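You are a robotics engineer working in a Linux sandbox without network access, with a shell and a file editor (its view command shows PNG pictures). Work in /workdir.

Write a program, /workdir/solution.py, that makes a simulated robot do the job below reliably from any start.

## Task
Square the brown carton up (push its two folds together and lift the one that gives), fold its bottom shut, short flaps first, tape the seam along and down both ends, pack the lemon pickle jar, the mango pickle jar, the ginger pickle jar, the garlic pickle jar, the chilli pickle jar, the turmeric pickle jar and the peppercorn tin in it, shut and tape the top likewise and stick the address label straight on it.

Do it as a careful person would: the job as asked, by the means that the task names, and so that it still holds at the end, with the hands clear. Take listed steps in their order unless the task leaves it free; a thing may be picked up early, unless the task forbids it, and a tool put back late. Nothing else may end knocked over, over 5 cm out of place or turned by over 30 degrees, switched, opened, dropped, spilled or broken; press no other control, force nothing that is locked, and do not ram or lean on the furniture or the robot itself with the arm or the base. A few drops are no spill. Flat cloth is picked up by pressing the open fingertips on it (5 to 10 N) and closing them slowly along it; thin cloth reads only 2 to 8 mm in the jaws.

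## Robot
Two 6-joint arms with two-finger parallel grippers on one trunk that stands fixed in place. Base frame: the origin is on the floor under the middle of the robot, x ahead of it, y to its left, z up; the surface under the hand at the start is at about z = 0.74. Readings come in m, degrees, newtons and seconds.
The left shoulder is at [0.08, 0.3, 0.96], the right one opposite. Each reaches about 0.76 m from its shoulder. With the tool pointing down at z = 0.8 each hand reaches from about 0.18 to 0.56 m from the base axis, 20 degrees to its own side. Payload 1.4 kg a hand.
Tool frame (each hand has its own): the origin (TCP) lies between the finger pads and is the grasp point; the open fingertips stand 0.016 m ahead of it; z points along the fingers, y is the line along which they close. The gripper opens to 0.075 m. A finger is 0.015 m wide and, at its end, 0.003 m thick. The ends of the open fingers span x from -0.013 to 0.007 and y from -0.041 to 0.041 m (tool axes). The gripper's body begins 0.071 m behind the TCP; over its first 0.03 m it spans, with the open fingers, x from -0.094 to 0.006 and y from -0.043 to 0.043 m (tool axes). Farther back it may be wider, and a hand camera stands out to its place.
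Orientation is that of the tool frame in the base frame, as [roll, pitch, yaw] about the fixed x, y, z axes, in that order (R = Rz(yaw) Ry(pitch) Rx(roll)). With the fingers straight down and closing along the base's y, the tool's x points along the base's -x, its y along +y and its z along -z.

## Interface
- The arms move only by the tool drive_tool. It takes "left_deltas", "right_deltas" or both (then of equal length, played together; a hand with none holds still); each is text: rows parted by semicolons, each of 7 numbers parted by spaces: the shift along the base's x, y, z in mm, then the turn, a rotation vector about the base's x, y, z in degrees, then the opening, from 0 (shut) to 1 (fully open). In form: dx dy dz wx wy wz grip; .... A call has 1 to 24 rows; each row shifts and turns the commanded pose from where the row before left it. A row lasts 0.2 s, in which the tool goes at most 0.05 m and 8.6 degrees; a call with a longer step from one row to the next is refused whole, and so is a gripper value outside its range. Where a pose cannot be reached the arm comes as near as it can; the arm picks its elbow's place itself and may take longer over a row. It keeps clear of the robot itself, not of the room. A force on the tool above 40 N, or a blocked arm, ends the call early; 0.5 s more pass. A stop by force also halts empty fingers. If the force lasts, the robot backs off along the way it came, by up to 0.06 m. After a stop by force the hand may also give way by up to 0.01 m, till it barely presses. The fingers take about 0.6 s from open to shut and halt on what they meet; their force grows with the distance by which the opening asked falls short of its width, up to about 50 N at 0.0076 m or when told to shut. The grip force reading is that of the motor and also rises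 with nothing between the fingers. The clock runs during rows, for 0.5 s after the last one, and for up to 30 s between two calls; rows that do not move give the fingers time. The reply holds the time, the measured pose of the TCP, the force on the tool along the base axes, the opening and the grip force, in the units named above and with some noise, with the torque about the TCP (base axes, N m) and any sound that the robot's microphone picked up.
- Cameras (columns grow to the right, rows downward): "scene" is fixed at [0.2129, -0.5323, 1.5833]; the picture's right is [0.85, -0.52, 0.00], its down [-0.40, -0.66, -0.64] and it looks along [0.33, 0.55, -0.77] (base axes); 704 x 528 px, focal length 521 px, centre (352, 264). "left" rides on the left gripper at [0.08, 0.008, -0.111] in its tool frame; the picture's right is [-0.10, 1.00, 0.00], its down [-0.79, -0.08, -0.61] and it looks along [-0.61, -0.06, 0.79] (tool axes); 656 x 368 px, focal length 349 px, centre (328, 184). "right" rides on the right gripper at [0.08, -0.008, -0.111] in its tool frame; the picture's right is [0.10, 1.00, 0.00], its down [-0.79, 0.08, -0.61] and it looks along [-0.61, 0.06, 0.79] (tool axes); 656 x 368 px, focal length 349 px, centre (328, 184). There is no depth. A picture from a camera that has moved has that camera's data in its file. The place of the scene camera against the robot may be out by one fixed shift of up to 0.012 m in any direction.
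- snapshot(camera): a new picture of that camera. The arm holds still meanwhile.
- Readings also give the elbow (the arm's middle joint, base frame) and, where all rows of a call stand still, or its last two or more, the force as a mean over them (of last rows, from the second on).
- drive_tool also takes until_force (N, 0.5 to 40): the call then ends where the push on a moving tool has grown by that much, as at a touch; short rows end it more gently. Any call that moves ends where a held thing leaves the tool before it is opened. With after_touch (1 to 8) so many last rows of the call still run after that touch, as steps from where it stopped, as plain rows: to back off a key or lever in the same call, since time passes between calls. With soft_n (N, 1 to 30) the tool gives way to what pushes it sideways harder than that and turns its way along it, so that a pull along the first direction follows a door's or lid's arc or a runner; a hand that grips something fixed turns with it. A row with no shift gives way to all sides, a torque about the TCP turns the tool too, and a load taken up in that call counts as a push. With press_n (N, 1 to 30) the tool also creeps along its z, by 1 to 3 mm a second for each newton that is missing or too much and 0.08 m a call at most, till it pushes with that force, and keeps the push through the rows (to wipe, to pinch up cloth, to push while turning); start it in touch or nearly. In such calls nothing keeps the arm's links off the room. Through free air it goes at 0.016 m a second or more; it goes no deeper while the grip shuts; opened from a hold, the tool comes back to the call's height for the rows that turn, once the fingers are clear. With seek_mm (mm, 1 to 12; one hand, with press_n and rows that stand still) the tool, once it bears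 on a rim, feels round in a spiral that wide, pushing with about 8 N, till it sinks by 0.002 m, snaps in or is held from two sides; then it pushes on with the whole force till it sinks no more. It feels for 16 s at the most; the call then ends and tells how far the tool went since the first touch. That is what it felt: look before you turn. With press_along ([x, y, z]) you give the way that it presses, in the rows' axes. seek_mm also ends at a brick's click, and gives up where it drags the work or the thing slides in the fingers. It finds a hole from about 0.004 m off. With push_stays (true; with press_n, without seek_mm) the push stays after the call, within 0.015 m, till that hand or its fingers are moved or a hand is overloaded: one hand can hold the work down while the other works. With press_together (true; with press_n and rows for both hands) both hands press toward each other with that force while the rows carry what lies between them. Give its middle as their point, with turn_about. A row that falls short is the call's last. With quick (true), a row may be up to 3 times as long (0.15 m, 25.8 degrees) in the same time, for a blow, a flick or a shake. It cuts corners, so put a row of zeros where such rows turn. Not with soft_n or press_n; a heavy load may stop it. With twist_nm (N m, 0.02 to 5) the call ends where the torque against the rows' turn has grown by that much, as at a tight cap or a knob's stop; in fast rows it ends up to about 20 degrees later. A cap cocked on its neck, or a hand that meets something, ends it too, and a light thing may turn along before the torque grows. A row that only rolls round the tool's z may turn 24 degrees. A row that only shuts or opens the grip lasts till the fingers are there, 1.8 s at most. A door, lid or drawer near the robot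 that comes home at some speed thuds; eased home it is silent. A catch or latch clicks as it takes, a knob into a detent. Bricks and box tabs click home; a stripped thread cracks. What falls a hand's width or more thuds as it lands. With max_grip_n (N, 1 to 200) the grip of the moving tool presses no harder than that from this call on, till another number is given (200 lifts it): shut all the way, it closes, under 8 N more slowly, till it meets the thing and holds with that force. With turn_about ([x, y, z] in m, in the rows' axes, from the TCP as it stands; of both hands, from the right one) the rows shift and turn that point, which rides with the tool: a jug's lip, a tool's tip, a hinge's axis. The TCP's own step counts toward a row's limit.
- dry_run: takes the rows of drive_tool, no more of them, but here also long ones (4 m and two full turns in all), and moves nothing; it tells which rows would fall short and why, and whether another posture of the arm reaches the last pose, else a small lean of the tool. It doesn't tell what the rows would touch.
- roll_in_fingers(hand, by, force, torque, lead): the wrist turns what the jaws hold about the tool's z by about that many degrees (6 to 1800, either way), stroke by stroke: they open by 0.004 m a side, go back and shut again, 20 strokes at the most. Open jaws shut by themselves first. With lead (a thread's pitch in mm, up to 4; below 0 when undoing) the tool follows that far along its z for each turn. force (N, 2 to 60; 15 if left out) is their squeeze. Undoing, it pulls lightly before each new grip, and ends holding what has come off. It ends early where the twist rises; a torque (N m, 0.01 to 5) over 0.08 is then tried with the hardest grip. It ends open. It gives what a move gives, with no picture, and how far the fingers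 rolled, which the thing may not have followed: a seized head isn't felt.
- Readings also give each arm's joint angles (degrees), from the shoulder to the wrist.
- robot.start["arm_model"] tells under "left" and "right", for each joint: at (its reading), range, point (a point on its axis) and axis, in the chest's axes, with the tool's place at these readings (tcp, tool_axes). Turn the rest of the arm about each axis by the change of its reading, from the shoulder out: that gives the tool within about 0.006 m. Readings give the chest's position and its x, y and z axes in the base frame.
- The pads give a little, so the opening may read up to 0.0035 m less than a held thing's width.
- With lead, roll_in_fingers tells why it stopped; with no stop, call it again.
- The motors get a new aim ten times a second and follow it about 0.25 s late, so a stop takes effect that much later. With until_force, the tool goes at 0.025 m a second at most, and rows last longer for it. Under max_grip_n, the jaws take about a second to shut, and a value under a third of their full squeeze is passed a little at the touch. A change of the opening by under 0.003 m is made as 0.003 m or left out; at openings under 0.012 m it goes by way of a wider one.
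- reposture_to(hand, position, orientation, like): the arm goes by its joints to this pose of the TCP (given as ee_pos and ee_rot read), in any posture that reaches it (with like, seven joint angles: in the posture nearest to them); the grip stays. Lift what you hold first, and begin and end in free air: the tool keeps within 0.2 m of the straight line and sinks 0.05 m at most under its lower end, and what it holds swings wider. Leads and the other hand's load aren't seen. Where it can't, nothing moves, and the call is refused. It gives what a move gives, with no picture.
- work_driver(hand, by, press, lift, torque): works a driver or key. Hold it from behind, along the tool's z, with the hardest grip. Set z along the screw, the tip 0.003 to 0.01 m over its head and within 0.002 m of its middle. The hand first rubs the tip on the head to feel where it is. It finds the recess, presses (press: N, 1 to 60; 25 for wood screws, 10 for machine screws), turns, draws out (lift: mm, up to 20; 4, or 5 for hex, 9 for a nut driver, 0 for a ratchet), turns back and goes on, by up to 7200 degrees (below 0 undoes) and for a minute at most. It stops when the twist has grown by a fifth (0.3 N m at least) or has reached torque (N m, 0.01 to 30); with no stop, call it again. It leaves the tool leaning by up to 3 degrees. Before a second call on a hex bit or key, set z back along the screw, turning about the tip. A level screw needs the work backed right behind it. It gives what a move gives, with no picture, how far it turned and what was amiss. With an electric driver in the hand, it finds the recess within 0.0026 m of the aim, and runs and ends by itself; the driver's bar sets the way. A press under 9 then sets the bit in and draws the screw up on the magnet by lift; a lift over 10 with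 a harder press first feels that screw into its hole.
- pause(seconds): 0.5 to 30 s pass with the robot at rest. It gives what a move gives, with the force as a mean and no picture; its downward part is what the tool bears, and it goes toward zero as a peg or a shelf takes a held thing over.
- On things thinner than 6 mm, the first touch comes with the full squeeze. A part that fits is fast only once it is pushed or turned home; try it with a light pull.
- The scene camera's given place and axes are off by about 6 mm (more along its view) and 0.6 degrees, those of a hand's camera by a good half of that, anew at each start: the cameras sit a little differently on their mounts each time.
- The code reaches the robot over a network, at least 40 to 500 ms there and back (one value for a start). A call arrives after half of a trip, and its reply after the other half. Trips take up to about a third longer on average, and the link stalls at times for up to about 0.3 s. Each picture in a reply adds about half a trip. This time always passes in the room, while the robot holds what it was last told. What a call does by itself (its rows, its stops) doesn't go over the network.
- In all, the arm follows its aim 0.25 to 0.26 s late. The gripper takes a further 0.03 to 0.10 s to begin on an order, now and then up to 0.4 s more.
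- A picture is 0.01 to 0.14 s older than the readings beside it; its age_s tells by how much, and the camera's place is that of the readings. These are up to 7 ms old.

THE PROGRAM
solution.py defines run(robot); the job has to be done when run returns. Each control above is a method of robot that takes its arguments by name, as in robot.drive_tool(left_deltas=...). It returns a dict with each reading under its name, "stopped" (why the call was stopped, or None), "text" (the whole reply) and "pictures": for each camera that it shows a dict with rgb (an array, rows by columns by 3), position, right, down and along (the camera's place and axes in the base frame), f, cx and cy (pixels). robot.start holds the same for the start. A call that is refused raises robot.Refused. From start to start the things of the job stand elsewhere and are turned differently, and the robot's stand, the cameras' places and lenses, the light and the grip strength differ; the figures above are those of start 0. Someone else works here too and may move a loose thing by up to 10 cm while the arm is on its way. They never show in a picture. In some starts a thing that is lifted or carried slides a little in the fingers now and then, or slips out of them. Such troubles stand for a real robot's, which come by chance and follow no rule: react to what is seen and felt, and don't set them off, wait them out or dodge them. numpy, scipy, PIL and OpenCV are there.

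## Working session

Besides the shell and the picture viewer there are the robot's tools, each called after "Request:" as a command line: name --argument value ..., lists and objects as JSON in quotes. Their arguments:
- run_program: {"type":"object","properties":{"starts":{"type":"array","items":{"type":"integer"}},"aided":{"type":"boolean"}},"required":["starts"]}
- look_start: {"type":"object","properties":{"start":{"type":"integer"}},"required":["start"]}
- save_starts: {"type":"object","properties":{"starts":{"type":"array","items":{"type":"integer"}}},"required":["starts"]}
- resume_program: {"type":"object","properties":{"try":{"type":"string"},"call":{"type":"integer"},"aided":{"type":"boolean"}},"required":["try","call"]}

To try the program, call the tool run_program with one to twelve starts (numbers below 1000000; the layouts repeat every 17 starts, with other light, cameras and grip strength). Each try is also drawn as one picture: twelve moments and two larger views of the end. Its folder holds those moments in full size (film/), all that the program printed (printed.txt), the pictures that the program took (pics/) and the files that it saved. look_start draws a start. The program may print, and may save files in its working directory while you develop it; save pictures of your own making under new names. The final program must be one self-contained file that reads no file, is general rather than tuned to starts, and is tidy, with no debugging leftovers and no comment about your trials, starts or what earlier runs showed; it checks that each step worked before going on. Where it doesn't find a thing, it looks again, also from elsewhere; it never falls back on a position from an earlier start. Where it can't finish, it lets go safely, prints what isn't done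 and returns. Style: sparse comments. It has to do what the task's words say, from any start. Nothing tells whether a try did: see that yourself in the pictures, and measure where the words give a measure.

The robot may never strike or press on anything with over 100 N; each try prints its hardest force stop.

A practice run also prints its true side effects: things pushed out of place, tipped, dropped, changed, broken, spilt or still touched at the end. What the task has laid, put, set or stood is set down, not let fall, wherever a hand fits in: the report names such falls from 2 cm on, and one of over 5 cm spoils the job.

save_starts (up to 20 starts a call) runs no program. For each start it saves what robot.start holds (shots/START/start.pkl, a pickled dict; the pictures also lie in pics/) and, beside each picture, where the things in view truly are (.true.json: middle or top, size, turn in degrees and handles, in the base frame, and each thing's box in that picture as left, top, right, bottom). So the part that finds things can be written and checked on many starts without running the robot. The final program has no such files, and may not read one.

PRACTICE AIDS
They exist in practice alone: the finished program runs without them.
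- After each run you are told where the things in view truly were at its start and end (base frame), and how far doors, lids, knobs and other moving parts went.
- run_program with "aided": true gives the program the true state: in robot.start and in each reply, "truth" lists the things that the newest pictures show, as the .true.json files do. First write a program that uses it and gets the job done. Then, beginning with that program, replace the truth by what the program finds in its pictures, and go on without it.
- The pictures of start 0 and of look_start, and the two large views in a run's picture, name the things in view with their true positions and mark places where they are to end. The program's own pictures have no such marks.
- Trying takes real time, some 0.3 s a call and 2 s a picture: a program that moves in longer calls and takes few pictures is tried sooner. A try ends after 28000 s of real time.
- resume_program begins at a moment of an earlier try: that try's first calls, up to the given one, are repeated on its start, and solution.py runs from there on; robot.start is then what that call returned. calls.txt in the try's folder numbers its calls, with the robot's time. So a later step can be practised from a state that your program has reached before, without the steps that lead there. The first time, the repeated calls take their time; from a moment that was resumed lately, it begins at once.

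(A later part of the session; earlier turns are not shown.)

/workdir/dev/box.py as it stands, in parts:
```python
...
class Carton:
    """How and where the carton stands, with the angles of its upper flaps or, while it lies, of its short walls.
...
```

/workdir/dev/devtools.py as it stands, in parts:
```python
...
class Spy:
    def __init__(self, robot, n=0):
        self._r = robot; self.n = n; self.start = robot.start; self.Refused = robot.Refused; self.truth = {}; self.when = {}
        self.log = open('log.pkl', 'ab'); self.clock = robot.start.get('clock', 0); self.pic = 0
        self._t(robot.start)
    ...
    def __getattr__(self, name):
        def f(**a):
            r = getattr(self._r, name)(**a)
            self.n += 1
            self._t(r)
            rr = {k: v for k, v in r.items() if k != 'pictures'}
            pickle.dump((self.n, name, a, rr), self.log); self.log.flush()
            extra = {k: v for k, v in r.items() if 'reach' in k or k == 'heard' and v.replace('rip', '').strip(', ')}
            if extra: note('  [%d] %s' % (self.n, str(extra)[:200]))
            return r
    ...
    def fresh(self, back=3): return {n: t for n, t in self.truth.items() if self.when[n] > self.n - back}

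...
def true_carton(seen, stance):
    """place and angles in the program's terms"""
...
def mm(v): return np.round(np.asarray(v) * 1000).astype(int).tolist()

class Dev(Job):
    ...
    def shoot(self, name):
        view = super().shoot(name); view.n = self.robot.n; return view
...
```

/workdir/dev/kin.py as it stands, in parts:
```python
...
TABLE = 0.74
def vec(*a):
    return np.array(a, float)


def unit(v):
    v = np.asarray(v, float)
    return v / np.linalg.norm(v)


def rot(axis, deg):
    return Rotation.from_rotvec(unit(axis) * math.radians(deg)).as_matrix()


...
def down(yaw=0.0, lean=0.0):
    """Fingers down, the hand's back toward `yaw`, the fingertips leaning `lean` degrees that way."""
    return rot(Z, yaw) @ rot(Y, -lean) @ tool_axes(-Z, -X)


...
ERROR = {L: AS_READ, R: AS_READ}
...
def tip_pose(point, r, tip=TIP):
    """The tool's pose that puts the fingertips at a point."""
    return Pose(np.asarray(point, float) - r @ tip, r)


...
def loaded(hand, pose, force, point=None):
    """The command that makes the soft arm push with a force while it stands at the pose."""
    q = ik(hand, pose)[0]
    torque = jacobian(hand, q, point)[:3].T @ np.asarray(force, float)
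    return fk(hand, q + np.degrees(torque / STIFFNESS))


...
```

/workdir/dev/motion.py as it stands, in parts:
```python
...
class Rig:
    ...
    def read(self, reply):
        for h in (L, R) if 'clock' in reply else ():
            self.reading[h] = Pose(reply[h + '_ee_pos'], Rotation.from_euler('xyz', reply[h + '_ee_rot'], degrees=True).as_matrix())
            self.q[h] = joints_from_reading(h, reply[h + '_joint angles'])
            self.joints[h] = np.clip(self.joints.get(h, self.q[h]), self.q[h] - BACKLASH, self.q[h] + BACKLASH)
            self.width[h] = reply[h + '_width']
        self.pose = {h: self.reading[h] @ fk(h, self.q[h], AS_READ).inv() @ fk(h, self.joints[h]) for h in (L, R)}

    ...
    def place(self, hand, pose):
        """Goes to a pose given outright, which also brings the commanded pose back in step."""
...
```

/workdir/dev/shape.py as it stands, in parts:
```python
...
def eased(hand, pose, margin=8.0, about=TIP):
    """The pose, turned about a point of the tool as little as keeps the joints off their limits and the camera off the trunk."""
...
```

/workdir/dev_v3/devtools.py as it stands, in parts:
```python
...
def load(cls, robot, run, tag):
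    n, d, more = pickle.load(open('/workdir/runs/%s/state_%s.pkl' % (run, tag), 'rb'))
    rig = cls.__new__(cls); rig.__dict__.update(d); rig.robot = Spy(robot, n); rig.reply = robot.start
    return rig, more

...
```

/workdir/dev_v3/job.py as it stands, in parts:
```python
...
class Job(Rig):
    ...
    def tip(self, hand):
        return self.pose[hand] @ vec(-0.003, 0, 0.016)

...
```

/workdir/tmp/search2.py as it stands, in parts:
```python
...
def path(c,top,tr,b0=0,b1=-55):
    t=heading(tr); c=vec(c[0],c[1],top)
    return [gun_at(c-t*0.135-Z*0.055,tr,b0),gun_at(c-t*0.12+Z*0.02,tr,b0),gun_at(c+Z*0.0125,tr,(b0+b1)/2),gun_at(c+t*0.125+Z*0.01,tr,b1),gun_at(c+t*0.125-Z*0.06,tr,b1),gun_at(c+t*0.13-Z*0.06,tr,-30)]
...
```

Request:
run_program --starts '[0,3,13,16]' --aided true

```text
start 0: the program ran to its end; ended at 49 s after 31 calls; force stops 0; side effects: none; picture: runs/083_start0/film.png
truly, at the start (base frame, m): brown carton middle [0.401, 0.014, 0.742], turned -78.0 degrees; lemon pickle jar middle [0.308, 0.204, 0.775], turned 126.0 degrees; brown carton inside top [0.36, 0.005, 0.824], turned -78.0 degrees; mango pickle jar middle [0.564, 0.45, 0.775], turned 49.0 degrees; ginger pickle jar middle [0.432, 0.452, 0.775], turned 179.0 degrees; garlic pickle jar middle [0.304, 0.289, 0.775], turned 35.0 degrees; chilli pickle jar middle [0.623, 0.077, 0.775], turned -30.0 degrees; turmeric pickle jar middle [0.412, 0.331, 0.775], turned 7.0 degrees; peppercorn tin middle [0.55, 0.165, 0.766], turned -175.0 degrees; address label middle [0.766, -0.304, 0.815], turned -66.0 degrees; brown carton left bottom flap middle [0.312, 0.026, 0.748], turned to 0.0 degrees (shut 90.0, open 0.0); brown carton front bottom flap middle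 [0.315, -0.004, 0.742], turned to -0.0 degrees (shut 90.0, open 0.0); brown carton back bottom flap middle [0.349, -0.161, 0.751], turned to 0.0 degrees (shut 90.0, open 0.0); brown carton left wall middle [0.395, 0.044, 0.748], turned to 2.0 degrees (shut 90.0, open 0.0); brown carton right bottom flap middle [0.359, -0.189, 0.745], turned to -0.0 degrees (shut 90.0, open 0.0); brown carton back wall middle [0.435, -0.142, 0.751], turned to 178.0 degrees (shut 90.0, open 0.0)
truly, at the end (base frame, m): lemon pickle jar middle [0.308, 0.204, 0.775], turned 126.0 degrees; brown carton inside top [0.36, 0.005, 0.824], turned -78.0 degrees; mango pickle jar middle [0.564, 0.45, 0.775], turned 49.0 degrees; ginger pickle jar middle [0.432, 0.452, 0.775], turned 179.0 degrees; garlic pickle jar middle [0.304, 0.289, 0.775], turned 35.0 degrees; chilli pickle jar middle [0.599, 0.089, 0.775], turned -34.0 degrees; turmeric pickle jar middle [0.412, 0.331, 0.775], turned 7.0 degrees; peppercorn tin middle [0.55, 0.165, 0.766], turned -175.0 degrees; address label middle [0.766, -0.304, 0.815], turned -66.0 degrees; carton leaflet middle [0.785, 0.068, 0.873], turned -90.0 degrees; brown carton left top flap middle [0.478, 0.062, 0.748], turned to 0.0 degrees (shut 90.0, open 0.0); brown carton front top flap middle [0.488, 0.033, 0.742], turned to -0.0 degrees (shut 90.0, open 0.0); brown carton left wall middle [0.395, 0.044, 0.748], turned to 2.0 degrees (shut 90.0, open 0.0); brown carton back top flap middle [0.522, -0.123, 0.751], turned to 0.0 degrees (shut 90.0, open 0.0); brown carton back wall middle [0.435, -0.142, 0.751], turned to 178.0 degrees (shut 90.0, open 0.0); brown carton left bottom flap middle [0.312, 0.026, 0.748], turned to 0.0 degrees (shut 90.0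, open 0.0)
truly, parts that move: brown carton left bottom flap turns from 90 (shut) to 0 (open) degrees: 0 at the start, 0 to 0 on the way, 0 at the end; brown carton front bottom flap turns from 90 (shut) to 0 (open) degrees: -0 at the start, -0 to -0 on the way, -0 at the end; brown carton back bottom flap turns from 90 (shut) to 0 (open) degrees: 0 at the start, 0 to 0 on the way, 0 at the end; brown carton left wall turns from 90 (shut) to 0 (open) degrees: 2 at the start, 2 to 2 on the way, 2 at the end; brown carton right bottom flap turns from 90 (shut) to 0 (open) degrees: -0 at the start, -0 to -0 on the way, -0 at the end; brown carton back wall turns from 90 (shut) to 0 (open) degrees: 178 at the start, 178 to 178 on the way, 178 at the end; brown carton left top flap turns from 90 (shut) to 0 (open) degrees: 0 at the start, 0 to 0 on the way, 0 at the end; brown carton front top flap turns from 90 (shut) to 0 (open) degrees: -0 at the start, -0 to -0 on the way, -0 at the end
ABORTED

start 3: the program ran to its end; ended at 118 s after 95 calls; force stops 1, the hardest at 43 N; side effects: pc carton back is still touched; pc carton right is still touched; pc carton left is still touched; picture: runs/083_start3/film.png
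truly, at the start (base frame, m): brown carton middle [0.365, 0.053, 0.742], turned -57.0 degrees; lemon pickle jar middle [0.65, -0.012, 0.775], turned 153.0 degrees; brown carton inside top [0.33, 0.031, 0.823], turned -57.0 degrees; mango pickle jar middle [0.331, 0.281, 0.775], turned -77.0 degrees; ginger pickle jar middle [0.423, 0.238, 0.775], turned 60.0 degrees; garlic pickle jar middle [0.454, 0.375, 0.775], turned 16.0 degrees; chilli pickle jar middle [0.622, 0.294, 0.775], turned -133.0 degrees; turmeric pickle jar middle [0.539, 0.199, 0.775], turned 169.0 degrees; peppercorn tin middle [0.65, 0.205, 0.766], turned 170.0 degrees; address label middle [0.667, -0.34, 0.815], turned -90.0 degrees; brown carton front bottom flap middle [0.291, 0.005, 0.742], turned to 0.0 degrees (shut 90.0, open 0.0); brown carton left bottom flap middle [0.278, 0.033, 0.748], turned to 0.0 degrees (shut 90.0, open 0.0); brown carton back bottom flap middle [0.377, -0.129, 0.751], turned to 0.0 degrees (shut 90.0, open 0.0); brown carton left wall middle [0.349, 0.079, 0.748], turned to 2.0 degrees (shut 90.0, open 0.0); brown carton left top flap middle [0.421, 0.124, 0.748], turned to 0.0 degrees (shut 90.0, open 0.0); brown carton back wall middle [0.452, -0.081, 0.751], turned to 178.0 degrees (shut 90.0, open 0.0)
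truly, at the end (base frame, m): brown carton middle [0.321, 0.084, 0.825], turned -70.0 degrees; lemon pickle jar middle [0.486, 0.424, 0.775], turned -111.0 degrees; brown carton inside top [0.247, 0.105, 0.876], turned -70.0 degrees; mango pickle jar middle [0.379, 0.399, 0.775], turned -72.0 degrees; ginger pickle jar middle [0.518, 0.32, 0.775], turned 72.0 degrees; garlic pickle jar middle [0.454, 0.375, 0.775], turned 16.0 degrees; chilli pickle jar middle [0.622, 0.294, 0.775], turned -133.0 degrees; turmeric pickle jar middle [0.539, 0.199, 0.775], turned 169.0 degrees; peppercorn tin middle [0.65, 0.205, 0.766], turned 170.0 degrees; address label middle [0.667, -0.34, 0.815], turned -90.0 degrees; brown carton right wall middle [0.369, -0.048, 0.953], turned to 2.0 degrees (shut 90.0, open 0.0); brown carton back wall middle [0.358, -0.024, 0.938], turned to 178.0 degrees (shut 90.0, open 0.0); brown carton right bottom flap middle [0.297, -0.09, 0.936], turned to -0.1 degrees (shut 90.0, open 0.0); brown carton left wall middle [0.31, 0.109, 0.81], turned to 2.0 degrees (shut 90.0, open 0.0); brown carton back bottom flap middle [0.282, -0.067, 0.92], turned to -1.1 degrees (shut 90.0, open 0.0); brown carton back top flap middle [0.433, 0.02, 0.955], turned to 0.0 degrees (shut 90.0, open 0.0)
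truly, parts that move: brown carton front bottom flap turns from 90 (shut) to 0 (open) degrees: 0 at the start, 0 to 0 on the way, 0 at the end; brown carton left bottom flap turns from 90 (shut) to 0 (open) degrees: 0 at the start, 0 to 0 on the way, 0 at the end; brown carton back bottom flap turns from 90 (shut) to 0 (open) degrees: 0 at the start, -1.1 to 0 on the way, -1.1 at the end; brown carton left wall turns from 90 (shut) to 0 (open) degrees: 2 at the start, 2 to 2.1 on the way, 2 at the end; brown carton left top flap turns from 90 (shut) to 0 (open) degrees: 0 at the start, 0 to 0 on the way, 0 at the end; brown carton back wall turns from 90 (shut) to 0 (open) degrees: 178 at the start, 177.9 to 178 on the way, 178 at the end; brown carton front top flap turns from 90 (shut) to 0 (open) degrees: 0 at the start, 0 to 0 on the way, 0 at the end; brown carton back top flap turns from 90 (shut) to 0 (open) degrees: 0 at the start, 0 to 0 on the way, 0 at the end
ABORTED

start 13: the program ran to its end; ended at 220 s after 135 calls; force stops 0; side effects: none; picture: runs/083_start13/film.png
truly, at the start (base frame, m): brown carton middle [0.43, 0.059, 0.742], turned -88.0 degrees; lemon pickle jar middle [0.362, 0.248, 0.775], turned -55.0 degrees; brown carton inside top [0.388, 0.058, 0.824], turned -88.0 degrees; mango pickle jar middle [0.551, 0.419, 0.775], turned -158.0 degrees; ginger pickle jar middle [0.49, 0.27, 0.775], turned -89.0 degrees; garlic pickle jar middle [0.608, 0.16, 0.775], turned -86.0 degrees; chilli pickle jar middle [0.606, 0.021, 0.775], turned 163.0 degrees; turmeric pickle jar middle [0.644, 0.373, 0.775], turned 103.0 degrees; peppercorn tin middle [0.686, 0.144, 0.766], turned -139.0 degrees; address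 label middle [0.7, -0.26, 0.815], turned -90.0 degrees; brown carton back bottom flap middle [0.346, -0.103, 0.751], turned to 0.0 degrees (shut 90.0, open 0.0); brown carton right bottom flap middle [0.35, -0.133, 0.745], turned to -0.0 degrees (shut 90.0, open 0.0); brown carton front bottom flap middle [0.341, 0.057, 0.742], turned to -0.0 degrees (shut 90.0, open 0.0); brown carton left bottom flap middle [0.344, 0.087, 0.748], turned to 0.0 degrees (shut 90.0, open 0.0); brown carton back wall middle [0.434, -0.101, 0.751], turned to 178.0 degrees (shut 90.0, open 0.0); brown carton left wall middle [0.429, 0.089, 0.748], turned to 2.0 degrees (shut 90.0, open 0.0)
truly, at the end (base frame, m): brown carton middle [0.394, -0.095, 0.869], turned -52.0 degrees; mango pickle jar middle [0.551, 0.419, 0.775], turned -158.0 degrees; ginger pickle jar middle [0.518, 0.352, 0.775], turned -167.0 degrees; garlic pickle jar middle [0.608, 0.16, 0.775], turned -86.0 degrees; chilli pickle jar middle [0.463, 0.401, 0.775], turned -155.0 degrees; turmeric pickle jar middle [0.644, 0.373, 0.775], turned 103.0 degrees; peppercorn tin middle [0.686, 0.144, 0.766], turned -139.0 degrees; address label middle [0.7, -0.26, 0.815], turned -90.0 degrees; red tape gun middle [0.438, -0.303, 0.769], turned 65.0 degrees; lemon half middle [0.485, -0.535, 0.757], turned -90.0 degrees; lemon coaster middle [0.485, -0.535, 0.743], turned -90.0 degrees; slatted press cage middle [0.395, -0.6, 0.768], turned -90.0 degrees; wooden plunger middle [0.575, -0.585, 0.765], turned -90.0 degrees; brown carton right wall middle [0.528, -0.135, 0.869], turned to 89.0 degrees (shut 90.0, open 0.0); brown carton right top flap middle [0.528, -0.135, 0.784], turned to -0.0 degrees (shut 90.0, open 0.0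); ribbed drain disc middle [0.475, -0.64, 0.746], turned -90.0 degrees
truly, parts that move: brown carton back bottom flap turns from 90 (shut) to 0 (open) degrees: 0 at the start, -15.6 to 2.1 on the way, -4.9 at the end; brown carton right bottom flap turns from 90 (shut) to 0 (open) degrees: -0 at the start, -0 to -0 on the way, 0 at the end; brown carton front bottom flap turns from 90 (shut) to 0 (open) degrees: -0 at the start, -0 to 0.1 on the way, 0.1 at the end; brown carton left bottom flap turns from 90 (shut) to 0 (open) degrees: 0 at the start, 0 to 0.6 on the way, 0.2 at the end; brown carton back wall turns from 90 (shut) to 0 (open) degrees: 178 at the start, 45 to 178 on the way, 91 at the end; brown carton left wall turns from 90 (shut) to 0 (open) degrees: 2 at the start, 2 to 135.1 on the way, 89 at the end; brown carton right wall turns from 90 (shut) to 0 (open) degrees: 2 at the start, 2 to 135.1 on the way, 89 at the end; brown carton right top flap turns from 90 (shut) to 0 (open) degrees: -0 at the start, -0 to -0 on the way, -0 at the end
done to lay the tape gun ready

start 16: the program ran to its end; ended at 111 s after 90 calls; force stops 1, the hardest at 43 N; side effects: pc carton back is still touched; pc carton right is still touched; pc carton left is still touched; picture: runs/083_start16/film.png
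truly, at the start (base frame, m): brown carton middle [0.485, 0.03, 0.742], turned -90.0 degrees; lemon pickle jar middle [0.614, 0.384, 0.775], turned -97.0 degrees; brown carton inside top [0.443, 0.03, 0.823], turned -90.0 degrees; mango pickle jar middle [0.659, 0.267, 0.775], turned -32.0 degrees; ginger pickle jar middle [0.664, 0.148, 0.775], turned 95.0 degrees; garlic pickle jar middle [0.4, 0.392, 0.775], turned -12.0 degrees; chilli pickle jar middle [0.47, 0.221, 0.775], turned 180.0 degrees; turmeric pickle jar middle [0.373, 0.186, 0.775], turned 87.0 degrees; peppercorn tin middle [0.652, -0.042, 0.766], turned -121.0 degrees; address label middle [0.7, -0.31, 0.815], turned -90.0 degrees; brown carton front bottom flap middle [0.396, 0.03, 0.742], turned to 0.0 degrees (shut 90.0, open 0.0); brown carton back bottom flap middle [0.396, -0.13, 0.751], turned to 0.0 degrees (shut 90.0, open 0.0); brown carton left bottom flap middle [0.4, 0.06, 0.748], turned to 0.0 degrees (shut 90.0, open 0.0); brown carton right bottom flap middle [0.4, -0.16, 0.745], turned to -0.0 degrees (shut 90.0, open 0.0); brown carton back wall middle [0.485, -0.13, 0.751], turned to 178.0 degrees (shut 90.0, open 0.0); brown carton left wall middle [0.485, 0.06, 0.748], turned to 2.0 degrees (shut 90.0, open 0.0)
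truly, at the end (base frame, m): brown carton middle [0.46, 0.083, 0.829], turned -98.0 degrees; brown carton inside top [0.41, 0.139, 0.882], turned -98.0 degrees; mango pickle jar middle [0.659, 0.267, 0.775], turned -32.0 degrees; ginger pickle jar middle [0.664, 0.148, 0.775], turned 95.0 degrees; turmeric pickle jar middle [0.435, 0.299, 0.775], turned 106.0 degrees; address label middle [0.7, -0.31, 0.815], turned -90.0 degrees; brown carton right wall middle [0.441, -0.054, 0.959], turned to 2.0 degrees (shut 90.0, open 0.0); brown carton back wall middle [0.443, -0.027, 0.943], turned to 178.0 degrees (shut 90.0, open 0.0); brown carton right bottom flap middle [0.357, -0.054, 0.946], turned to -0.0 degrees (shut 90.0, open 0.0); brown carton left wall middle [0.462, 0.11, 0.813], turned to 2.0 degrees (shut 90.0, open 0.0); brown carton right top flap middle [0.525, -0.054, 0.971], turned to -0.0 degrees (shut 90.0, open 0.0); brown carton back bottom flap middle [0.355, -0.027, 0.931], turned to -0.6 degrees (shut 90.0, open 0.0); brown carton back top flap middle [0.531, -0.027, 0.956], turned to 0.0 degrees (shut 90.0, open 0.0); brown carton left top flap middle [0.546, 0.11, 0.826], turned to 0.0 degrees (shut 90.0, open 0.0); brown carton left bottom flap middle [0.378, 0.111, 0.802], turned to -2.6 degrees (shut 90.0, open 0.0); red tape gun middle [0.484, -0.37, 0.769], turned 0.0 degrees
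truly, parts that move: brown carton front bottom flap turns from 90 (shut) to 0 (open) degrees: 0 at the start, 0 to 0 on the way, 0 at the end; brown carton back bottom flap turns from 90 (shut) to 0 (open) degrees: 0 at the start, -0.6 to 0 on the way, -0.6 at the end; brown carton left bottom flap turns from 90 (shut) to 0 (open) degrees: 0 at the start, -2.6 to 0 on the way, -2.6 at the end; brown carton right bottom flap turns from 90 (shut) to 0 (open) degrees: -0 at the start, -0 to -0 on the way, -0 at the end; brown carton back wall turns from 90 (shut) to 0 (open) degrees: 178 at the start, 177.9 to 178 on the way, 178 at the end; brown carton left wall turns from 90 (shut) to 0 (open) degrees: 2 at the start, 2 to 2.1 on the way, 2 at the end; brown carton right wall turns from 90 (shut) to 0 (open) degrees: 2 at the start, 2 to 2.1 on the way, 2 at the end; brown carton right top flap turns from 90 (shut) to 0 (open) degrees: -0 at the start, -0 to -0 on the way, -0 at the end
ABORTED
```

```bash
cd /workdir; for s in 0 3 13 16; do echo "--- $s"; tail -n +5 runs/083_start$s/notes.txt | cut -c1-150 ; done
```

```text
--- 0
== 1 square the carton up: call 19 t 26
#22 lid chilli lean 36 was [-3, -4] now [0, -2]
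!! #28 stopped in row 3 (left hand): the held thing left the tool; the commanded pose is now the measured one [155, 92, 92, 69, 36]
--- 3
== 1 square the carton up: call 19 t 24
#22 lid lemon  lean 46 was [-1, -2] now [2, -2]
#38 lid ginger lean 0 was [0, 1] now [1, 0]
#53 lid mango  lean 0 was [0, 2] now [0, 2]
#69 carton lying [364, 55] [122.   2.] share 0.99 ERR [-1, 2] -0.6 true [2.]
  [71] {'left hand out of reach, approached as far as the arm can': "row 1 (row 1: the arm would meet the robot's body; short by 0.004 m and 0.0 degre
  [72] {'left hand out of reach, approached as far as the arm can': "row 1 (row 1: the arm would meet the robot's body; short by 0.016 m and 1.0 degre
  [73] {'left hand out of reach, approached as far as the arm can': "row 1 (row 1: the arm would meet the robot's body; short by 0.017 m and 1.0 degre
#73 level {'left': np.float64(0.0026737472949245333), 'right': np.float64(0.002692573145514631)}
  [74] {'left hand out of reach, approached as far as the arm can': "row 1 (row 1: the arm would meet the robot's body; short by 0.007 m and 1.0 degre
  [75] {'left hand out of reach, approached as far as the arm can': "row 1 (row 1: the arm would meet the robot's body; short by 0.008 m and 1.0 degre
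  [76] {'left hand out of reach, approached as far as the arm can': "row 1 (row 1: the arm would meet the robot's body; short by 0.008 m and 1.0 degre
  [77] {'left hand out of reach, approached as far as the arm can': "row 1 (row 1: the arm would meet the robot's body; short by 0.006 m and 1.0 degre
#78 arc 0 0.3748 0.7425 0.7436 moved [-7, 10] [2.]
#80 arc 0 0.3688 0.7424 0.7435 moved [-9, 11] [2.]
#82 arc 8 0.3646 0.743 0.7555 moved [-9, 12] [2.]
#84 arc 25 0.3162 0.7425 0.8099 moved [-11, 13] [2.]
#86 arc 45 0.3145 0.7416 0.8566 moved [-10, 17] [2.]
#88 arc 60 0.3147 0.7412 0.8782 moved [-15, 23] [2.]
  [89] {'left hand out of reach, approached as far as the arm can': "row 1 (row 1: the arm would meet the robot's body; short by 0.004 m and 1.0 degre
#91 arc 80 0.3144 0.7401 0.9032 moved [-18, 27] [2.]
!! #92 stopped in row 10 (right hand): the force on the tool passed its limit at 43 N (the readings are from after the stop); the commanded pose is no
--- 13
== 1 square the carton up: call 19 t 28
#22 lid chilli lean 36 was [-2, -1] now [-5, 1]
#38 lid ginger lean 0 was [-2, 1] now [-3, 0]
#54 lid lemon  lean 0 was [-2, 1] now [-3, 0]
#71 carton lying [426, 59] [92.  2.] share 0.99 ERR [-4, 0] 0.3 true [2.]
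#73 level {'left': np.float64(0.0005505296866616938), 'right': np.float64(0.00815117593899306)}
#75 arc 0 0.3778 0.7408 0.7475 moved [3, 11] [2.]
#77 arc 0 0.3731 0.7415 0.7495 moved [4, 12] [3.]
#79 arc 8 0.3675 0.742 0.7708 moved [2, 14] [10.]
#81 arc 25 0.3577 0.7419 0.8227 moved [2, 14] [30.]
#83 arc 45 0.3421 0.7412 0.8644 moved [2, 14] [49.]
#85 arc 60 0.3222 0.7408 0.888 moved [1, 13] [65.]
#87 arc 80 0.2912 0.741 0.9032 moved [1, 13] [82.]
#89 arc 102 0.2329 0.741 0.8974 moved [1, 9] [111.]
#92 arc 140 0.2781 0.9579 0.8756 moved [-8, -52] [135.]
#94 arc 100 0.3103 0.9582 0.9125 moved [-2, -3] [95.]
#99 carton lying [420, 58] [87. 91.] share 0.97 ERR [-4, 2] -0.1 true [91.]
== 2 stand it bottom up: call 99 t 157
#102 flap 0.0027
#111 carton bottom up [432, -56] [128.   6. -31.   0.  -6.] share 0.97 ERR [-6, 2] 1.7 true [-0.  0.  0. -5.]
#122 carton bottom up [456, -48] [128.   4. -35.   0.  -7.] share 0.97 ERR [-3, -2] 0.4 true [ 0.  0.  0. -5.]
== 3 lay the tape gun ready: call 122 t 199
#125 gun [391, -340] 0 share 0.94 ERR [1, -3] 0.5
#128 handle 0.0218
#135 gun [418, -397] 65 share 0.91 ERR [4, -2] 0.0
== end: call 135 t 219
--- 16
== 1 square the carton up: call 19 t 23
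#22 lid pepper lean 54 was [1, -4] now [4, -6]
#37 lid chilli lean 0 was [1, 1] now [2, 0]
#53 lid turmer lean 0 was [1, 2] now [2, 0]
#70 carton lying [487, 29] [90.  2.] share 0.99 ERR [2, -1] -0.4 true [2.]
#72 level {'left': np.float64(0.001609914044438776), 'right': np.float64(0.004885563297970185)}
#74 arc 0 0.3784 0.7415 0.7444 moved [-2, 13] [2.]
#76 arc 0 0.3721 0.7422 0.7462 moved [-2, 14] [2.]
#78 arc 8 0.3678 0.7429 0.7657 moved [-3, 15] [2.]
#80 arc 25 0.3676 0.7423 0.8098 moved [-3, 16] [2.]
#82 arc 45 0.3705 0.7426 0.8535 moved [-3, 20] [2.]
#84 arc 60 0.3159 0.7423 0.8806 moved [-2, 31] [2.]
#86 arc 80 0.3143 0.742 0.9021 moved [-2, 35] [2.]
!! #87 stopped in row 12 (right hand): the force on the tool passed its limit at 43 N (the readings are from after the stop); the commanded pose is no
```

```bash
cd /workdir; sed -n 9,30p runs/083_start0/moves.txt; cat >> dev/devtools.py <<'E'

def revive(robot, source, state, n=0):
    _, d, err = pickle.load(open('/workdir/runs/%s/state_%s.pkl' % (source, state), 'rb'))
    g = Dev.__new__(Dev); g.__dict__.update(d); g.robot = Spy(robot, n); kin.ERROR.update(err); g.read(robot.start)
    for h in (L, R): g.place(h, g.pose[h]); g.grip[h] = min(1, g.width[h] / 0.0745)
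    return g
E
cat > solution.py <<'E'
import sys; sys.path.insert(0,'/workdir/dev')
from devtools import *
def run(robot):
    g=revive(robot,'083_start16',1,70); g.jars={}
    pad = vec(-0.003, -0.0375, 0.016)
    def state():
        g.shoot('scene'); T=g.robot.fresh(1); return true_carton(T,LYING), T.get('brown carton',{}).get('tilt')
    for ll,rl,hl,hr in ((35,25,0,0.004),(5,25,0,0),(5,25,0,0.004),(5,12,0,0),(35,12,0,0.004),(35,25,0.003,0.004)):
        g.shoot(L); g.shoot(R); g.shoot('scene'); c=true_carton(g.robot.fresh(3),LYING); base=Carton(LYING,c[:3],[2]).frame; lev={L:0,R:0}
        def hands(angle, force=0.0, off=0.0, lift=0.0):
            a = math.radians(angle); turn = base.r @ rot(Z, -90)
            stop = base @ vec(HALF_L + 0.008+0.3*off, 0, lift + lev[L])
            fold = base @ vec(0.008 - HALF_L - off - 2 * HALF_W * math.cos(a), 0, 2 * HALF_W * math.sin(a) + lift + lev[R])
            left = eased(L, tip_pose(stop, turn @ rot(X, -ll) @ down())); right = eased(R, tip_pose(fold, turn @ rot(X, rl) @ down(), pad), 8, pad)
            push = force * unit(stop - fold)
            return {L: loaded(L, left, -push * vec(1, 1, 0)), R: loaded(R, right, push)}
        g.go(hands(0,0,0.03,0.015)); g.go(hands(0,0,0.03,-0.008),speed=0.05,rest=1)
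        lev={L:g.tip(L)[2]-TABLE+hl,R:(g.pose[R]@pad)[2]-TABLE+hr}; out=[]
        for a,f in ((0,3),(0,14),(4,14),(4,20),(4,27)):
            g.go(hands(a,f),speed=0.06,rest=2); s,t=state(); out.append('%d/%d: %s t%s z%s'%(a,f,None if s is None else round(s[3],1),t,mm([g.tip(L)[2]-TABLE,(g.pose[R]@pad)[2]-TABLE])))
            if s is not None and s[3]>6: break
        print(ll,rl,hl,hr,mm([lev[L],lev[R]]),' | '.join(out))
        g.go(hands(0,3),speed=0.05); g.go(hands(0,0,0.03,0.004)); g.go(hands(0,0,0.03,0.06))
E
```

```text
#24 l tip[629, 74, 832] miss[2, 1, 2] w75
#25 l tip[633, 73, 787] miss[4, 1, 4] w75
#26 l tip[633, 74, 787] miss[4, 0, 4] w48
#27 l tip[624, 79, 818] miss[8, -4, 16] w47
#28 l tip[606, 78, 919] miss[0, 0, 0] w24
```

Request:
resume_program --try "083_start16" --call 70 --aided true

```text
start 16: the program ran to its end; ended at 196 s after 110 calls; force stops 0; side effects: none; picture: runs/084_start16/film.png
truly, at the start (base frame, m): brown carton middle [0.485, 0.03, 0.742], turned -90.0 degrees; lemon pickle jar middle [0.614, 0.384, 0.775], turned -97.0 degrees; brown carton inside top [0.443, 0.03, 0.823], turned -90.0 degrees; mango pickle jar middle [0.659, 0.267, 0.775], turned -32.0 degrees; ginger pickle jar middle [0.664, 0.148, 0.775], turned 95.0 degrees; garlic pickle jar middle [0.4, 0.392, 0.775], turned -12.0 degrees; chilli pickle jar middle [0.47, 0.221, 0.775], turned 180.0 degrees; turmeric pickle jar middle [0.373, 0.186, 0.775], turned 87.0 degrees; peppercorn tin middle [0.652, -0.042, 0.766], turned -121.0 degrees; address label middle [0.7, -0.31, 0.815], turned -90.0 degrees; brown carton front bottom flap middle [0.396, 0.03, 0.742], turned to 0.0 degrees (shut 90.0, open 0.0); brown carton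 back bottom flap middle [0.396, -0.13, 0.751], turned to 0.0 degrees (shut 90.0, open 0.0); brown carton left bottom flap middle [0.4, 0.06, 0.748], turned to 0.0 degrees (shut 90.0, open 0.0); brown carton right bottom flap middle [0.4, -0.16, 0.745], turned to -0.0 degrees (shut 90.0, open 0.0); brown carton back wall middle [0.485, -0.13, 0.751], turned to 178.0 degrees (shut 90.0, open 0.0); brown carton left wall middle [0.485, 0.06, 0.748], turned to 2.0 degrees (shut 90.0, open 0.0)
truly, at the end (base frame, m): brown carton middle [0.472, 0.071, 0.742], turned -88.0 degrees; lemon pickle jar middle [0.614, 0.384, 0.775], turned -97.0 degrees; brown carton inside top [0.43, 0.069, 0.823], turned -88.0 degrees; mango pickle jar middle [0.659, 0.267, 0.775], turned -32.0 degrees; ginger pickle jar middle [0.664, 0.148, 0.775], turned 95.0 degrees; garlic pickle jar middle [0.4, 0.392, 0.775], turned -12.0 degrees; chilli pickle jar middle [0.477, 0.415, 0.775], turned 176.0 degrees; turmeric pickle jar middle [0.435, 0.299, 0.775], turned 106.0 degrees; address label middle [0.7, -0.31, 0.815], turned -90.0 degrees; brown carton left wall middle [0.471, 0.101, 0.748], turned to 2.0 degrees (shut 90.0, open 0.0); brown carton right wall middle [0.478, -0.119, 0.745], turned to 2.0 degrees (shut 90.0, open 0.0); brown carton back wall middle [0.477, -0.089, 0.751], turned to 178.0 degrees (shut 90.0, open 0.0); brown carton left bottom flap middle [0.386, 0.098, 0.748], turned to 0.0 degrees (shut 90.0, open 0.0); brown carton right bottom flap middle [0.394, -0.122, 0.745], turned to -0.0 degrees (shut 90.0, open 0.0); brown carton left top flap middle [0.556, 0.104, 0.748], turned to -0.1 degrees (shut 90.0, open 0.0); brown carton right top flap middle [0.563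, -0.116, 0.745], turned to 0.3 degrees (shut 90.0, open 0.0)
truly, parts that move: brown carton front bottom flap turns from 90 (shut) to 0 (open) degrees: 0 at the start, 0 to 0 on the way, 0 at the end; brown carton back bottom flap turns from 90 (shut) to 0 (open) degrees: 0 at the start, 0 to 0 on the way, 0 at the end; brown carton left bottom flap turns from 90 (shut) to 0 (open) degrees: 0 at the start, 0 to 0 on the way, 0 at the end; brown carton right bottom flap turns from 90 (shut) to 0 (open) degrees: -0 at the start, -0 to -0 on the way, -0 at the end; brown carton back wall turns from 90 (shut) to 0 (open) degrees: 178 at the start, 178 to 178 on the way, 178 at the end; brown carton left wall turns from 90 (shut) to 0 (open) degrees: 2 at the start, 2 to 2 on the way, 2 at the end; brown carton right wall turns from 90 (shut) to 0 (open) degrees: 2 at the start, 2 to 2 on the way, 2 at the end; brown carton right top flap turns from 90 (shut) to 0 (open) degrees: -0 at the start, -0 to 0.3 on the way, 0.3 at the end
35 25 0 0.004 [2, 8] 0/3: 2.0 t0 z[3, 6] | 0/14: 2.0 t0 z[5, 8] | 4/14: 2.0 t2 z[5, 16] | 4/20: 2.0 t2 z[5, 21] | 4/27: 2.0 t2 z[7, 22]
5 25 0 0 [1, 4] 0/3: 2.0 t0 z[4, 5] | 0/14: 2.0 t1 z[6, 5] | 4/14: 2.0 t1 z[6, 14] | 4/20: 2.0 t2 z[8, 19] | 4/27: 2.0 t2 z[9, 19]
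5 25 0 0.004 [1, 8] 0/3: 2.0 t0 z[2, 6] | 0/14: 2.0 t1 z[5, 8] | 4/14: 2.0 t1 z[5, 17] | 4/20: 2.0 t2 z[6, 21] | 4/27: 2.0 t2 z[7, 21]
5 12 0 0 [1, 3] 0/3: 2.0 t0 z[3, 8] | 0/14: 2.0 t1 z[5, 10] | 4/14: 2.0 t1 z[5, 13] | 4/20: 2.0 t2 z[9, 15] | 4/27: 2.0 t2 z[10, 15]
35 12 0 0.004 [1, 7] 0/3: 2.0 t1 z[2, 11] | 0/14: 2.0 t1 z[5, 12] | 4/14: 2.0 t2 z[5, 17] | 4/20: 2.0 t2 z[6, 19] | 4/27: 2.0 t2 z[7, 20]
35 25 0.003 0.004 [4, 8] 0/3: 2.0 t0 z[4, 7] | 0/14: 2.0 t0 z[5, 9] | 4/14: 2.0 t2 z[5, 21] | 4/20: 2.0 t3 z[6, 23] | 4/27: 2.0 t2 z[10, 24]
```

```bash
cd /workdir; cat > solution.py <<'E'
import sys; sys.path.insert(0,'/workdir/dev')
from devtools import *
def run(robot):
    g=revive(robot,'083_start16',1,70); g.jars={}
    pad = vec(-0.003, -0.0375, 0.016)
    def state():
        g.shoot('scene'); T=g.robot.fresh(1); return true_carton(T,LYING), T.get('brown carton',{}).get('tilt')
    for k,(ll,rl,hl,hr,who) in enumerate(((35,25,0,0.004,R),(25,25,0.001,0.001,L),(35,25,0,0.007,R),(35,25,0,0.001,'both'))):
        g.shoot(L); g.shoot(R); g.shoot('scene'); c=true_carton(g.robot.fresh(3),LYING); base=Carton(LYING,c[:3],[2]).frame; lev={L:0,R:0}
        def hands(up, force=0.0, off=0.0, lift=0.0):
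            turn = base.r @ rot(Z, -90)
            stop = base @ vec(HALF_L + 0.004+0.5*off, 0, lift + lev[L]+up*(who!=R))
            fold = base @ vec(0.004 - HALF_L - off - 2 * HALF_W, 0, up*(who!=L) + lift + lev[R])
            left = eased(L, tip_pose(stop, turn @ rot(X, -ll) @ down())); right = eased(R, tip_pose(fold, turn @ rot(X, rl) @ down(), pad), 8, pad)
            push = force * unit(stop - fold)
            return {L: loaded(L, left, -push), R: loaded(R, right, push)}
        g.go(hands(0,0,0.03,0.015)); g.go(hands(0,0,0.03,-0.008),speed=0.05,rest=1)
        lev={L:g.tip(L)[2]-TABLE+hl,R:(g.pose[R]@pad)[2]-TABLE+hr}; out=[]
        for a,f in ((0,3),(0,14),(0.02,20),(0.02,32),(0.05,32)):
            g.go(hands(a,f),speed=0.06,rest=2); F=g.robot.last; s,t=state(); out.append('%.2f/%d: %s t%s z%s F%s'%(a,f,None if s is None else round(s[3],1),t,mm([g.tip(L)[2]-TABLE,(g.pose[R]@pad)[2]-TABLE]),np.round([F['left_wrist_force'][1],F['right_wrist_force'][1]])))
            if a==0.02 and f==20 and k==0: g.shoot(L); g.shoot(R)
            if s is not None and s[3]>6: break
        print(ll,rl,hl,hr,who,mm([lev[L],lev[R]]),' | '.join(out))
        g.go(hands(0,3),speed=0.05); g.go(hands(0,0,0.03,0.004)); g.go(hands(0,0,0.03,0.06))
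E
sed -i 's/            self._t(r)$/            self._t(r); self.last = r if "clock" in r else getattr(self, "last", None)/; s/self._r = robot; self.n = n;/self._r = robot; self.last = None; self.n = n;/' dev/devtools.py
```

```text
(no output)
```

Request:
resume_program --try "083_start16" --call 70 --aided true

```text
start 16: the program ran to its end; ended at 167 s after 76 calls; force stops 0; side effects: none; picture: runs/085_start16/film.png
truly, at the start (base frame, m): brown carton middle [0.485, 0.03, 0.742], turned -90.0 degrees; lemon pickle jar middle [0.614, 0.384, 0.775], turned -97.0 degrees; brown carton inside top [0.443, 0.03, 0.823], turned -90.0 degrees; mango pickle jar middle [0.659, 0.267, 0.775], turned -32.0 degrees; ginger pickle jar middle [0.664, 0.148, 0.775], turned 95.0 degrees; garlic pickle jar middle [0.4, 0.392, 0.775], turned -12.0 degrees; chilli pickle jar middle [0.47, 0.221, 0.775], turned 180.0 degrees; turmeric pickle jar middle [0.373, 0.186, 0.775], turned 87.0 degrees; peppercorn tin middle [0.652, -0.042, 0.766], turned -121.0 degrees; address label middle [0.7, -0.31, 0.815], turned -90.0 degrees; brown carton front bottom flap middle [0.396, 0.03, 0.742], turned to 0.0 degrees (shut 90.0, open 0.0); brown carton back bottom flap middle [0.396, -0.13, 0.751], turned to 0.0 degrees (shut 90.0, open 0.0); brown carton left bottom flap middle [0.4, 0.06, 0.748], turned to 0.0 degrees (shut 90.0, open 0.0); brown carton right bottom flap middle [0.4, -0.16, 0.745], turned to -0.0 degrees (shut 90.0, open 0.0); brown carton back wall middle [0.485, -0.13, 0.751], turned to 178.0 degrees (shut 90.0, open 0.0); brown carton left wall middle [0.485, 0.06, 0.748], turned to 2.0 degrees (shut 90.0, open 0.0)
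truly, at the end (base frame, m): brown carton middle [0.465, 0.041, 0.742], turned -87.0 degrees; lemon pickle jar middle [0.614, 0.384, 0.775], turned -97.0 degrees; brown carton inside top [0.423, 0.039, 0.823], turned -87.0 degrees; mango pickle jar middle [0.659, 0.267, 0.775], turned -32.0 degrees; ginger pickle jar middle [0.664, 0.148, 0.775], turned 95.0 degrees; garlic pickle jar middle [0.4, 0.392, 0.775], turned -12.0 degrees; chilli pickle jar middle [0.477, 0.415, 0.775], turned 176.0 degrees; turmeric pickle jar middle [0.435, 0.299, 0.775], turned 106.0 degrees; peppercorn tin middle [0.509, 0.352, 0.766], turned -53.0 degrees; address label middle [0.7, -0.31, 0.815], turned -90.0 degrees; brown carton left wall middle [0.463, 0.071, 0.748], turned to 2.0 degrees (shut 90.0, open 0.0); brown carton right wall middle [0.475, -0.149, 0.745], turned to 2.0 degrees (shut 90.0, open 0.0); brown carton back wall middle [0.473, -0.119, 0.751], turned to 178.0 degrees (shut 90.0, open 0.0); brown carton left top flap middle [0.548, 0.075, 0.749], turned to -0.1 degrees (shut 90.0, open 0.0); brown carton right top flap middle [0.559, -0.144, 0.745], turned to 0.4 degrees (shut 90.0, open 0.0); brown carton right bottom flap middle [0.39, -0.153, 0.745], turned to -0.0 degrees (shut 90.0, open 0.0)
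truly, parts that move: brown carton front bottom flap turns from 90 (shut) to 0 (open) degrees: 0 at the start, 0 to 0 on the way, 0 at the end; brown carton back bottom flap turns from 90 (shut) to 0 (open) degrees: 0 at the start, 0 to 0 on the way, 0 at the end; brown carton left bottom flap turns from 90 (shut) to 0 (open) degrees: 0 at the start, 0 to 0 on the way, 0 at the end; brown carton right bottom flap turns from 90 (shut) to 0 (open) degrees: -0 at the start, -0 to -0 on the way, -0 at the end; brown carton back wall turns from 90 (shut) to 0 (open) degrees: 178 at the start, 177.9 to 178 on the way, 178 at the end; brown carton left wall turns from 90 (shut) to 0 (open) degrees: 2 at the start, 2 to 2.1 on the way, 2 at the end; brown carton right wall turns from 90 (shut) to 0 (open) degrees: 2 at the start, 2 to 2.1 on the way, 2 at the end; brown carton right top flap turns from 90 (shut) to 0 (open) degrees: -0 at the start, -0 to 0.4 on the way, 0.4 at the end
35 25 0 0.004 right [2, 8] 0.00/3: 2.0 t0 z[3, 5] F[ 3. -4.] | 0.00/14: 2.0 t0 z[6, 8] F[ 13. -14.] | 0.02/20: 2.0 t3 z[9, 25] F[ 19. -20.] | 0.02/32: 2.0 t3 z[11, 29] F[ 30. -30.] | 0.05/32: 2.0 t7 z[13, 54] F[ 27. -29.]
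25 25 0.001 0.001 left [2, 5] 0.00/3: 2.0 t0 z[6, 4] F[ 3. -4.] | 0.00/14: 2.0 t1 z[10, 5] F[ 12. -14.] | 0.02/20: 2.0 t3 z[20, 7] F[ 19. -19.] | 0.02/32: 2.0 t3 z[25, 10] F[ 29. -30.] | 0.05/32: 2.0 t6 z[47, 11] F[ 27. -28.]
35 25 0 0.007 right [2, 11] 0.00/3: 2.0 t0 z[2, 8] F[ 3. -4.] | 0.00/14: 2.0 t0 z[7, 10] F[ 14. -13.] | 0.02/20: 2.0 t3 z[8, 30] F[ 18. -18.] | 0.02/32: 2.0 t4 z[10, 34] F[ 27. -30.] | 0.05/32: 2.0 t7 z[13, 55] F[ 28. -28.]
35 25 0 0.001 both [2, 5] 0.00/3: 2.0 t0 z[3, 5] F[ 5. -3.] | 0.00/14: 2.0 t0 z[4, 6] F[ 14. -14.] | 0.02/20: 2.0 t1 z[25, 21] F[ 19. -18.] | 0.02/32: 2.0 t1 z[28, 25] F[ 29. -29.] | 0.05/32: 2.0 t2 z[57, 51] F[ 30. -29.]
```

```bash
cd /workdir; ls; wc -l dev/*.py; cat solution.py
```

```text
dev
dev_old
dev_v2
dev_v3
pics
runs
shots
solution.py
start0
tmp
   87 dev/box.py
  126 dev/devtools.py
  254 dev/eyes.py
   41 dev/gun.py
   35 dev/jars.py
  625 dev/job.py
  214 dev/kin.py
    7 dev/layouts.py
  155 dev/motion.py
  140 dev/shape.py
  196 dev/sight.py
   25 dev/viz.py
 1905 total
import sys; sys.path.insert(0,'/workdir/dev')
from devtools import *
def run(robot):
    g=revive(robot,'083_start16',1,70); g.jars={}
    pad = vec(-0.003, -0.0375, 0.016)
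    def state():
        g.shoot('scene'); T=g.robot.fresh(1); return true_carton(T,LYING), T.get('brown carton',{}).get('tilt')
    for k,(ll,rl,hl,hr,who) in enumerate(((35,25,0,0.004,R),(25,25,0.001,0.001,L),(35,25,0,0.007,R),(35,25,0,0.001,'both'))):
        g.shoot(L); g.shoot(R); g.shoot('scene'); c=true_carton(g.robot.fresh(3),LYING); base=Carton(LYING,c[:3],[2]).frame; lev={L:0,R:0}
        def hands(up, force=0.0, off=0.0, lift=0.0):
            turn = base.r @ rot(Z, -90)
            stop = base @ vec(HALF_L + 0.004+0.5*off, 0, lift + lev[L]+up*(who!=R))
            fold = base @ vec(0.004 - HALF_L - off - 2 * HALF_W, 0, up*(who!=L) + lift + lev[R])
            left = eased(L, tip_pose(stop, turn @ rot(X, -ll) @ down())); right = eased(R, tip_pose(fold, turn @ rot(X, rl) @ down(), pad), 8, pad)
            push = force * unit(stop - fold)
            return {L: loaded(L, left, -push), R: loaded(R, right, push)}
        g.go(hands(0,0,0.03,0.015)); g.go(hands(0,0,0.03,-0.008),speed=0.05,rest=1)
        lev={L:g.tip(L)[2]-TABLE+hl,R:(g.pose[R]@pad)[2]-TABLE+hr}; out=[]
        for a,f in ((0,3),(0,14),(0.02,20),(0.02,32),(0.05,32)):
            g.go(hands(a,f),speed=0.06,rest=2); F=g.robot.last; s,t=state(); out.append('%.2f/%d: %s t%s z%s F%s'%(a,f,None if s is None else round(s[3],1),t,mm([g.tip(L)[2]-TABLE,(g.pose[R]@pad)[2]-TABLE]),np.round([F['left_wrist_force'][1],F['right_wrist_force'][1]])))
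            if a==0.02 and f==20 and k==0: g.shoot(L); g.shoot(R)
            if s is not None and s[3]>6: break
        print(ll,rl,hl,hr,who,mm([lev[L],lev[R]]),' | '.join(out))
        g.go(hands(0,3),speed=0.05); g.go(hands(0,0,0.03,0.004)); g.go(hands(0,0,0.03,0.06))
```

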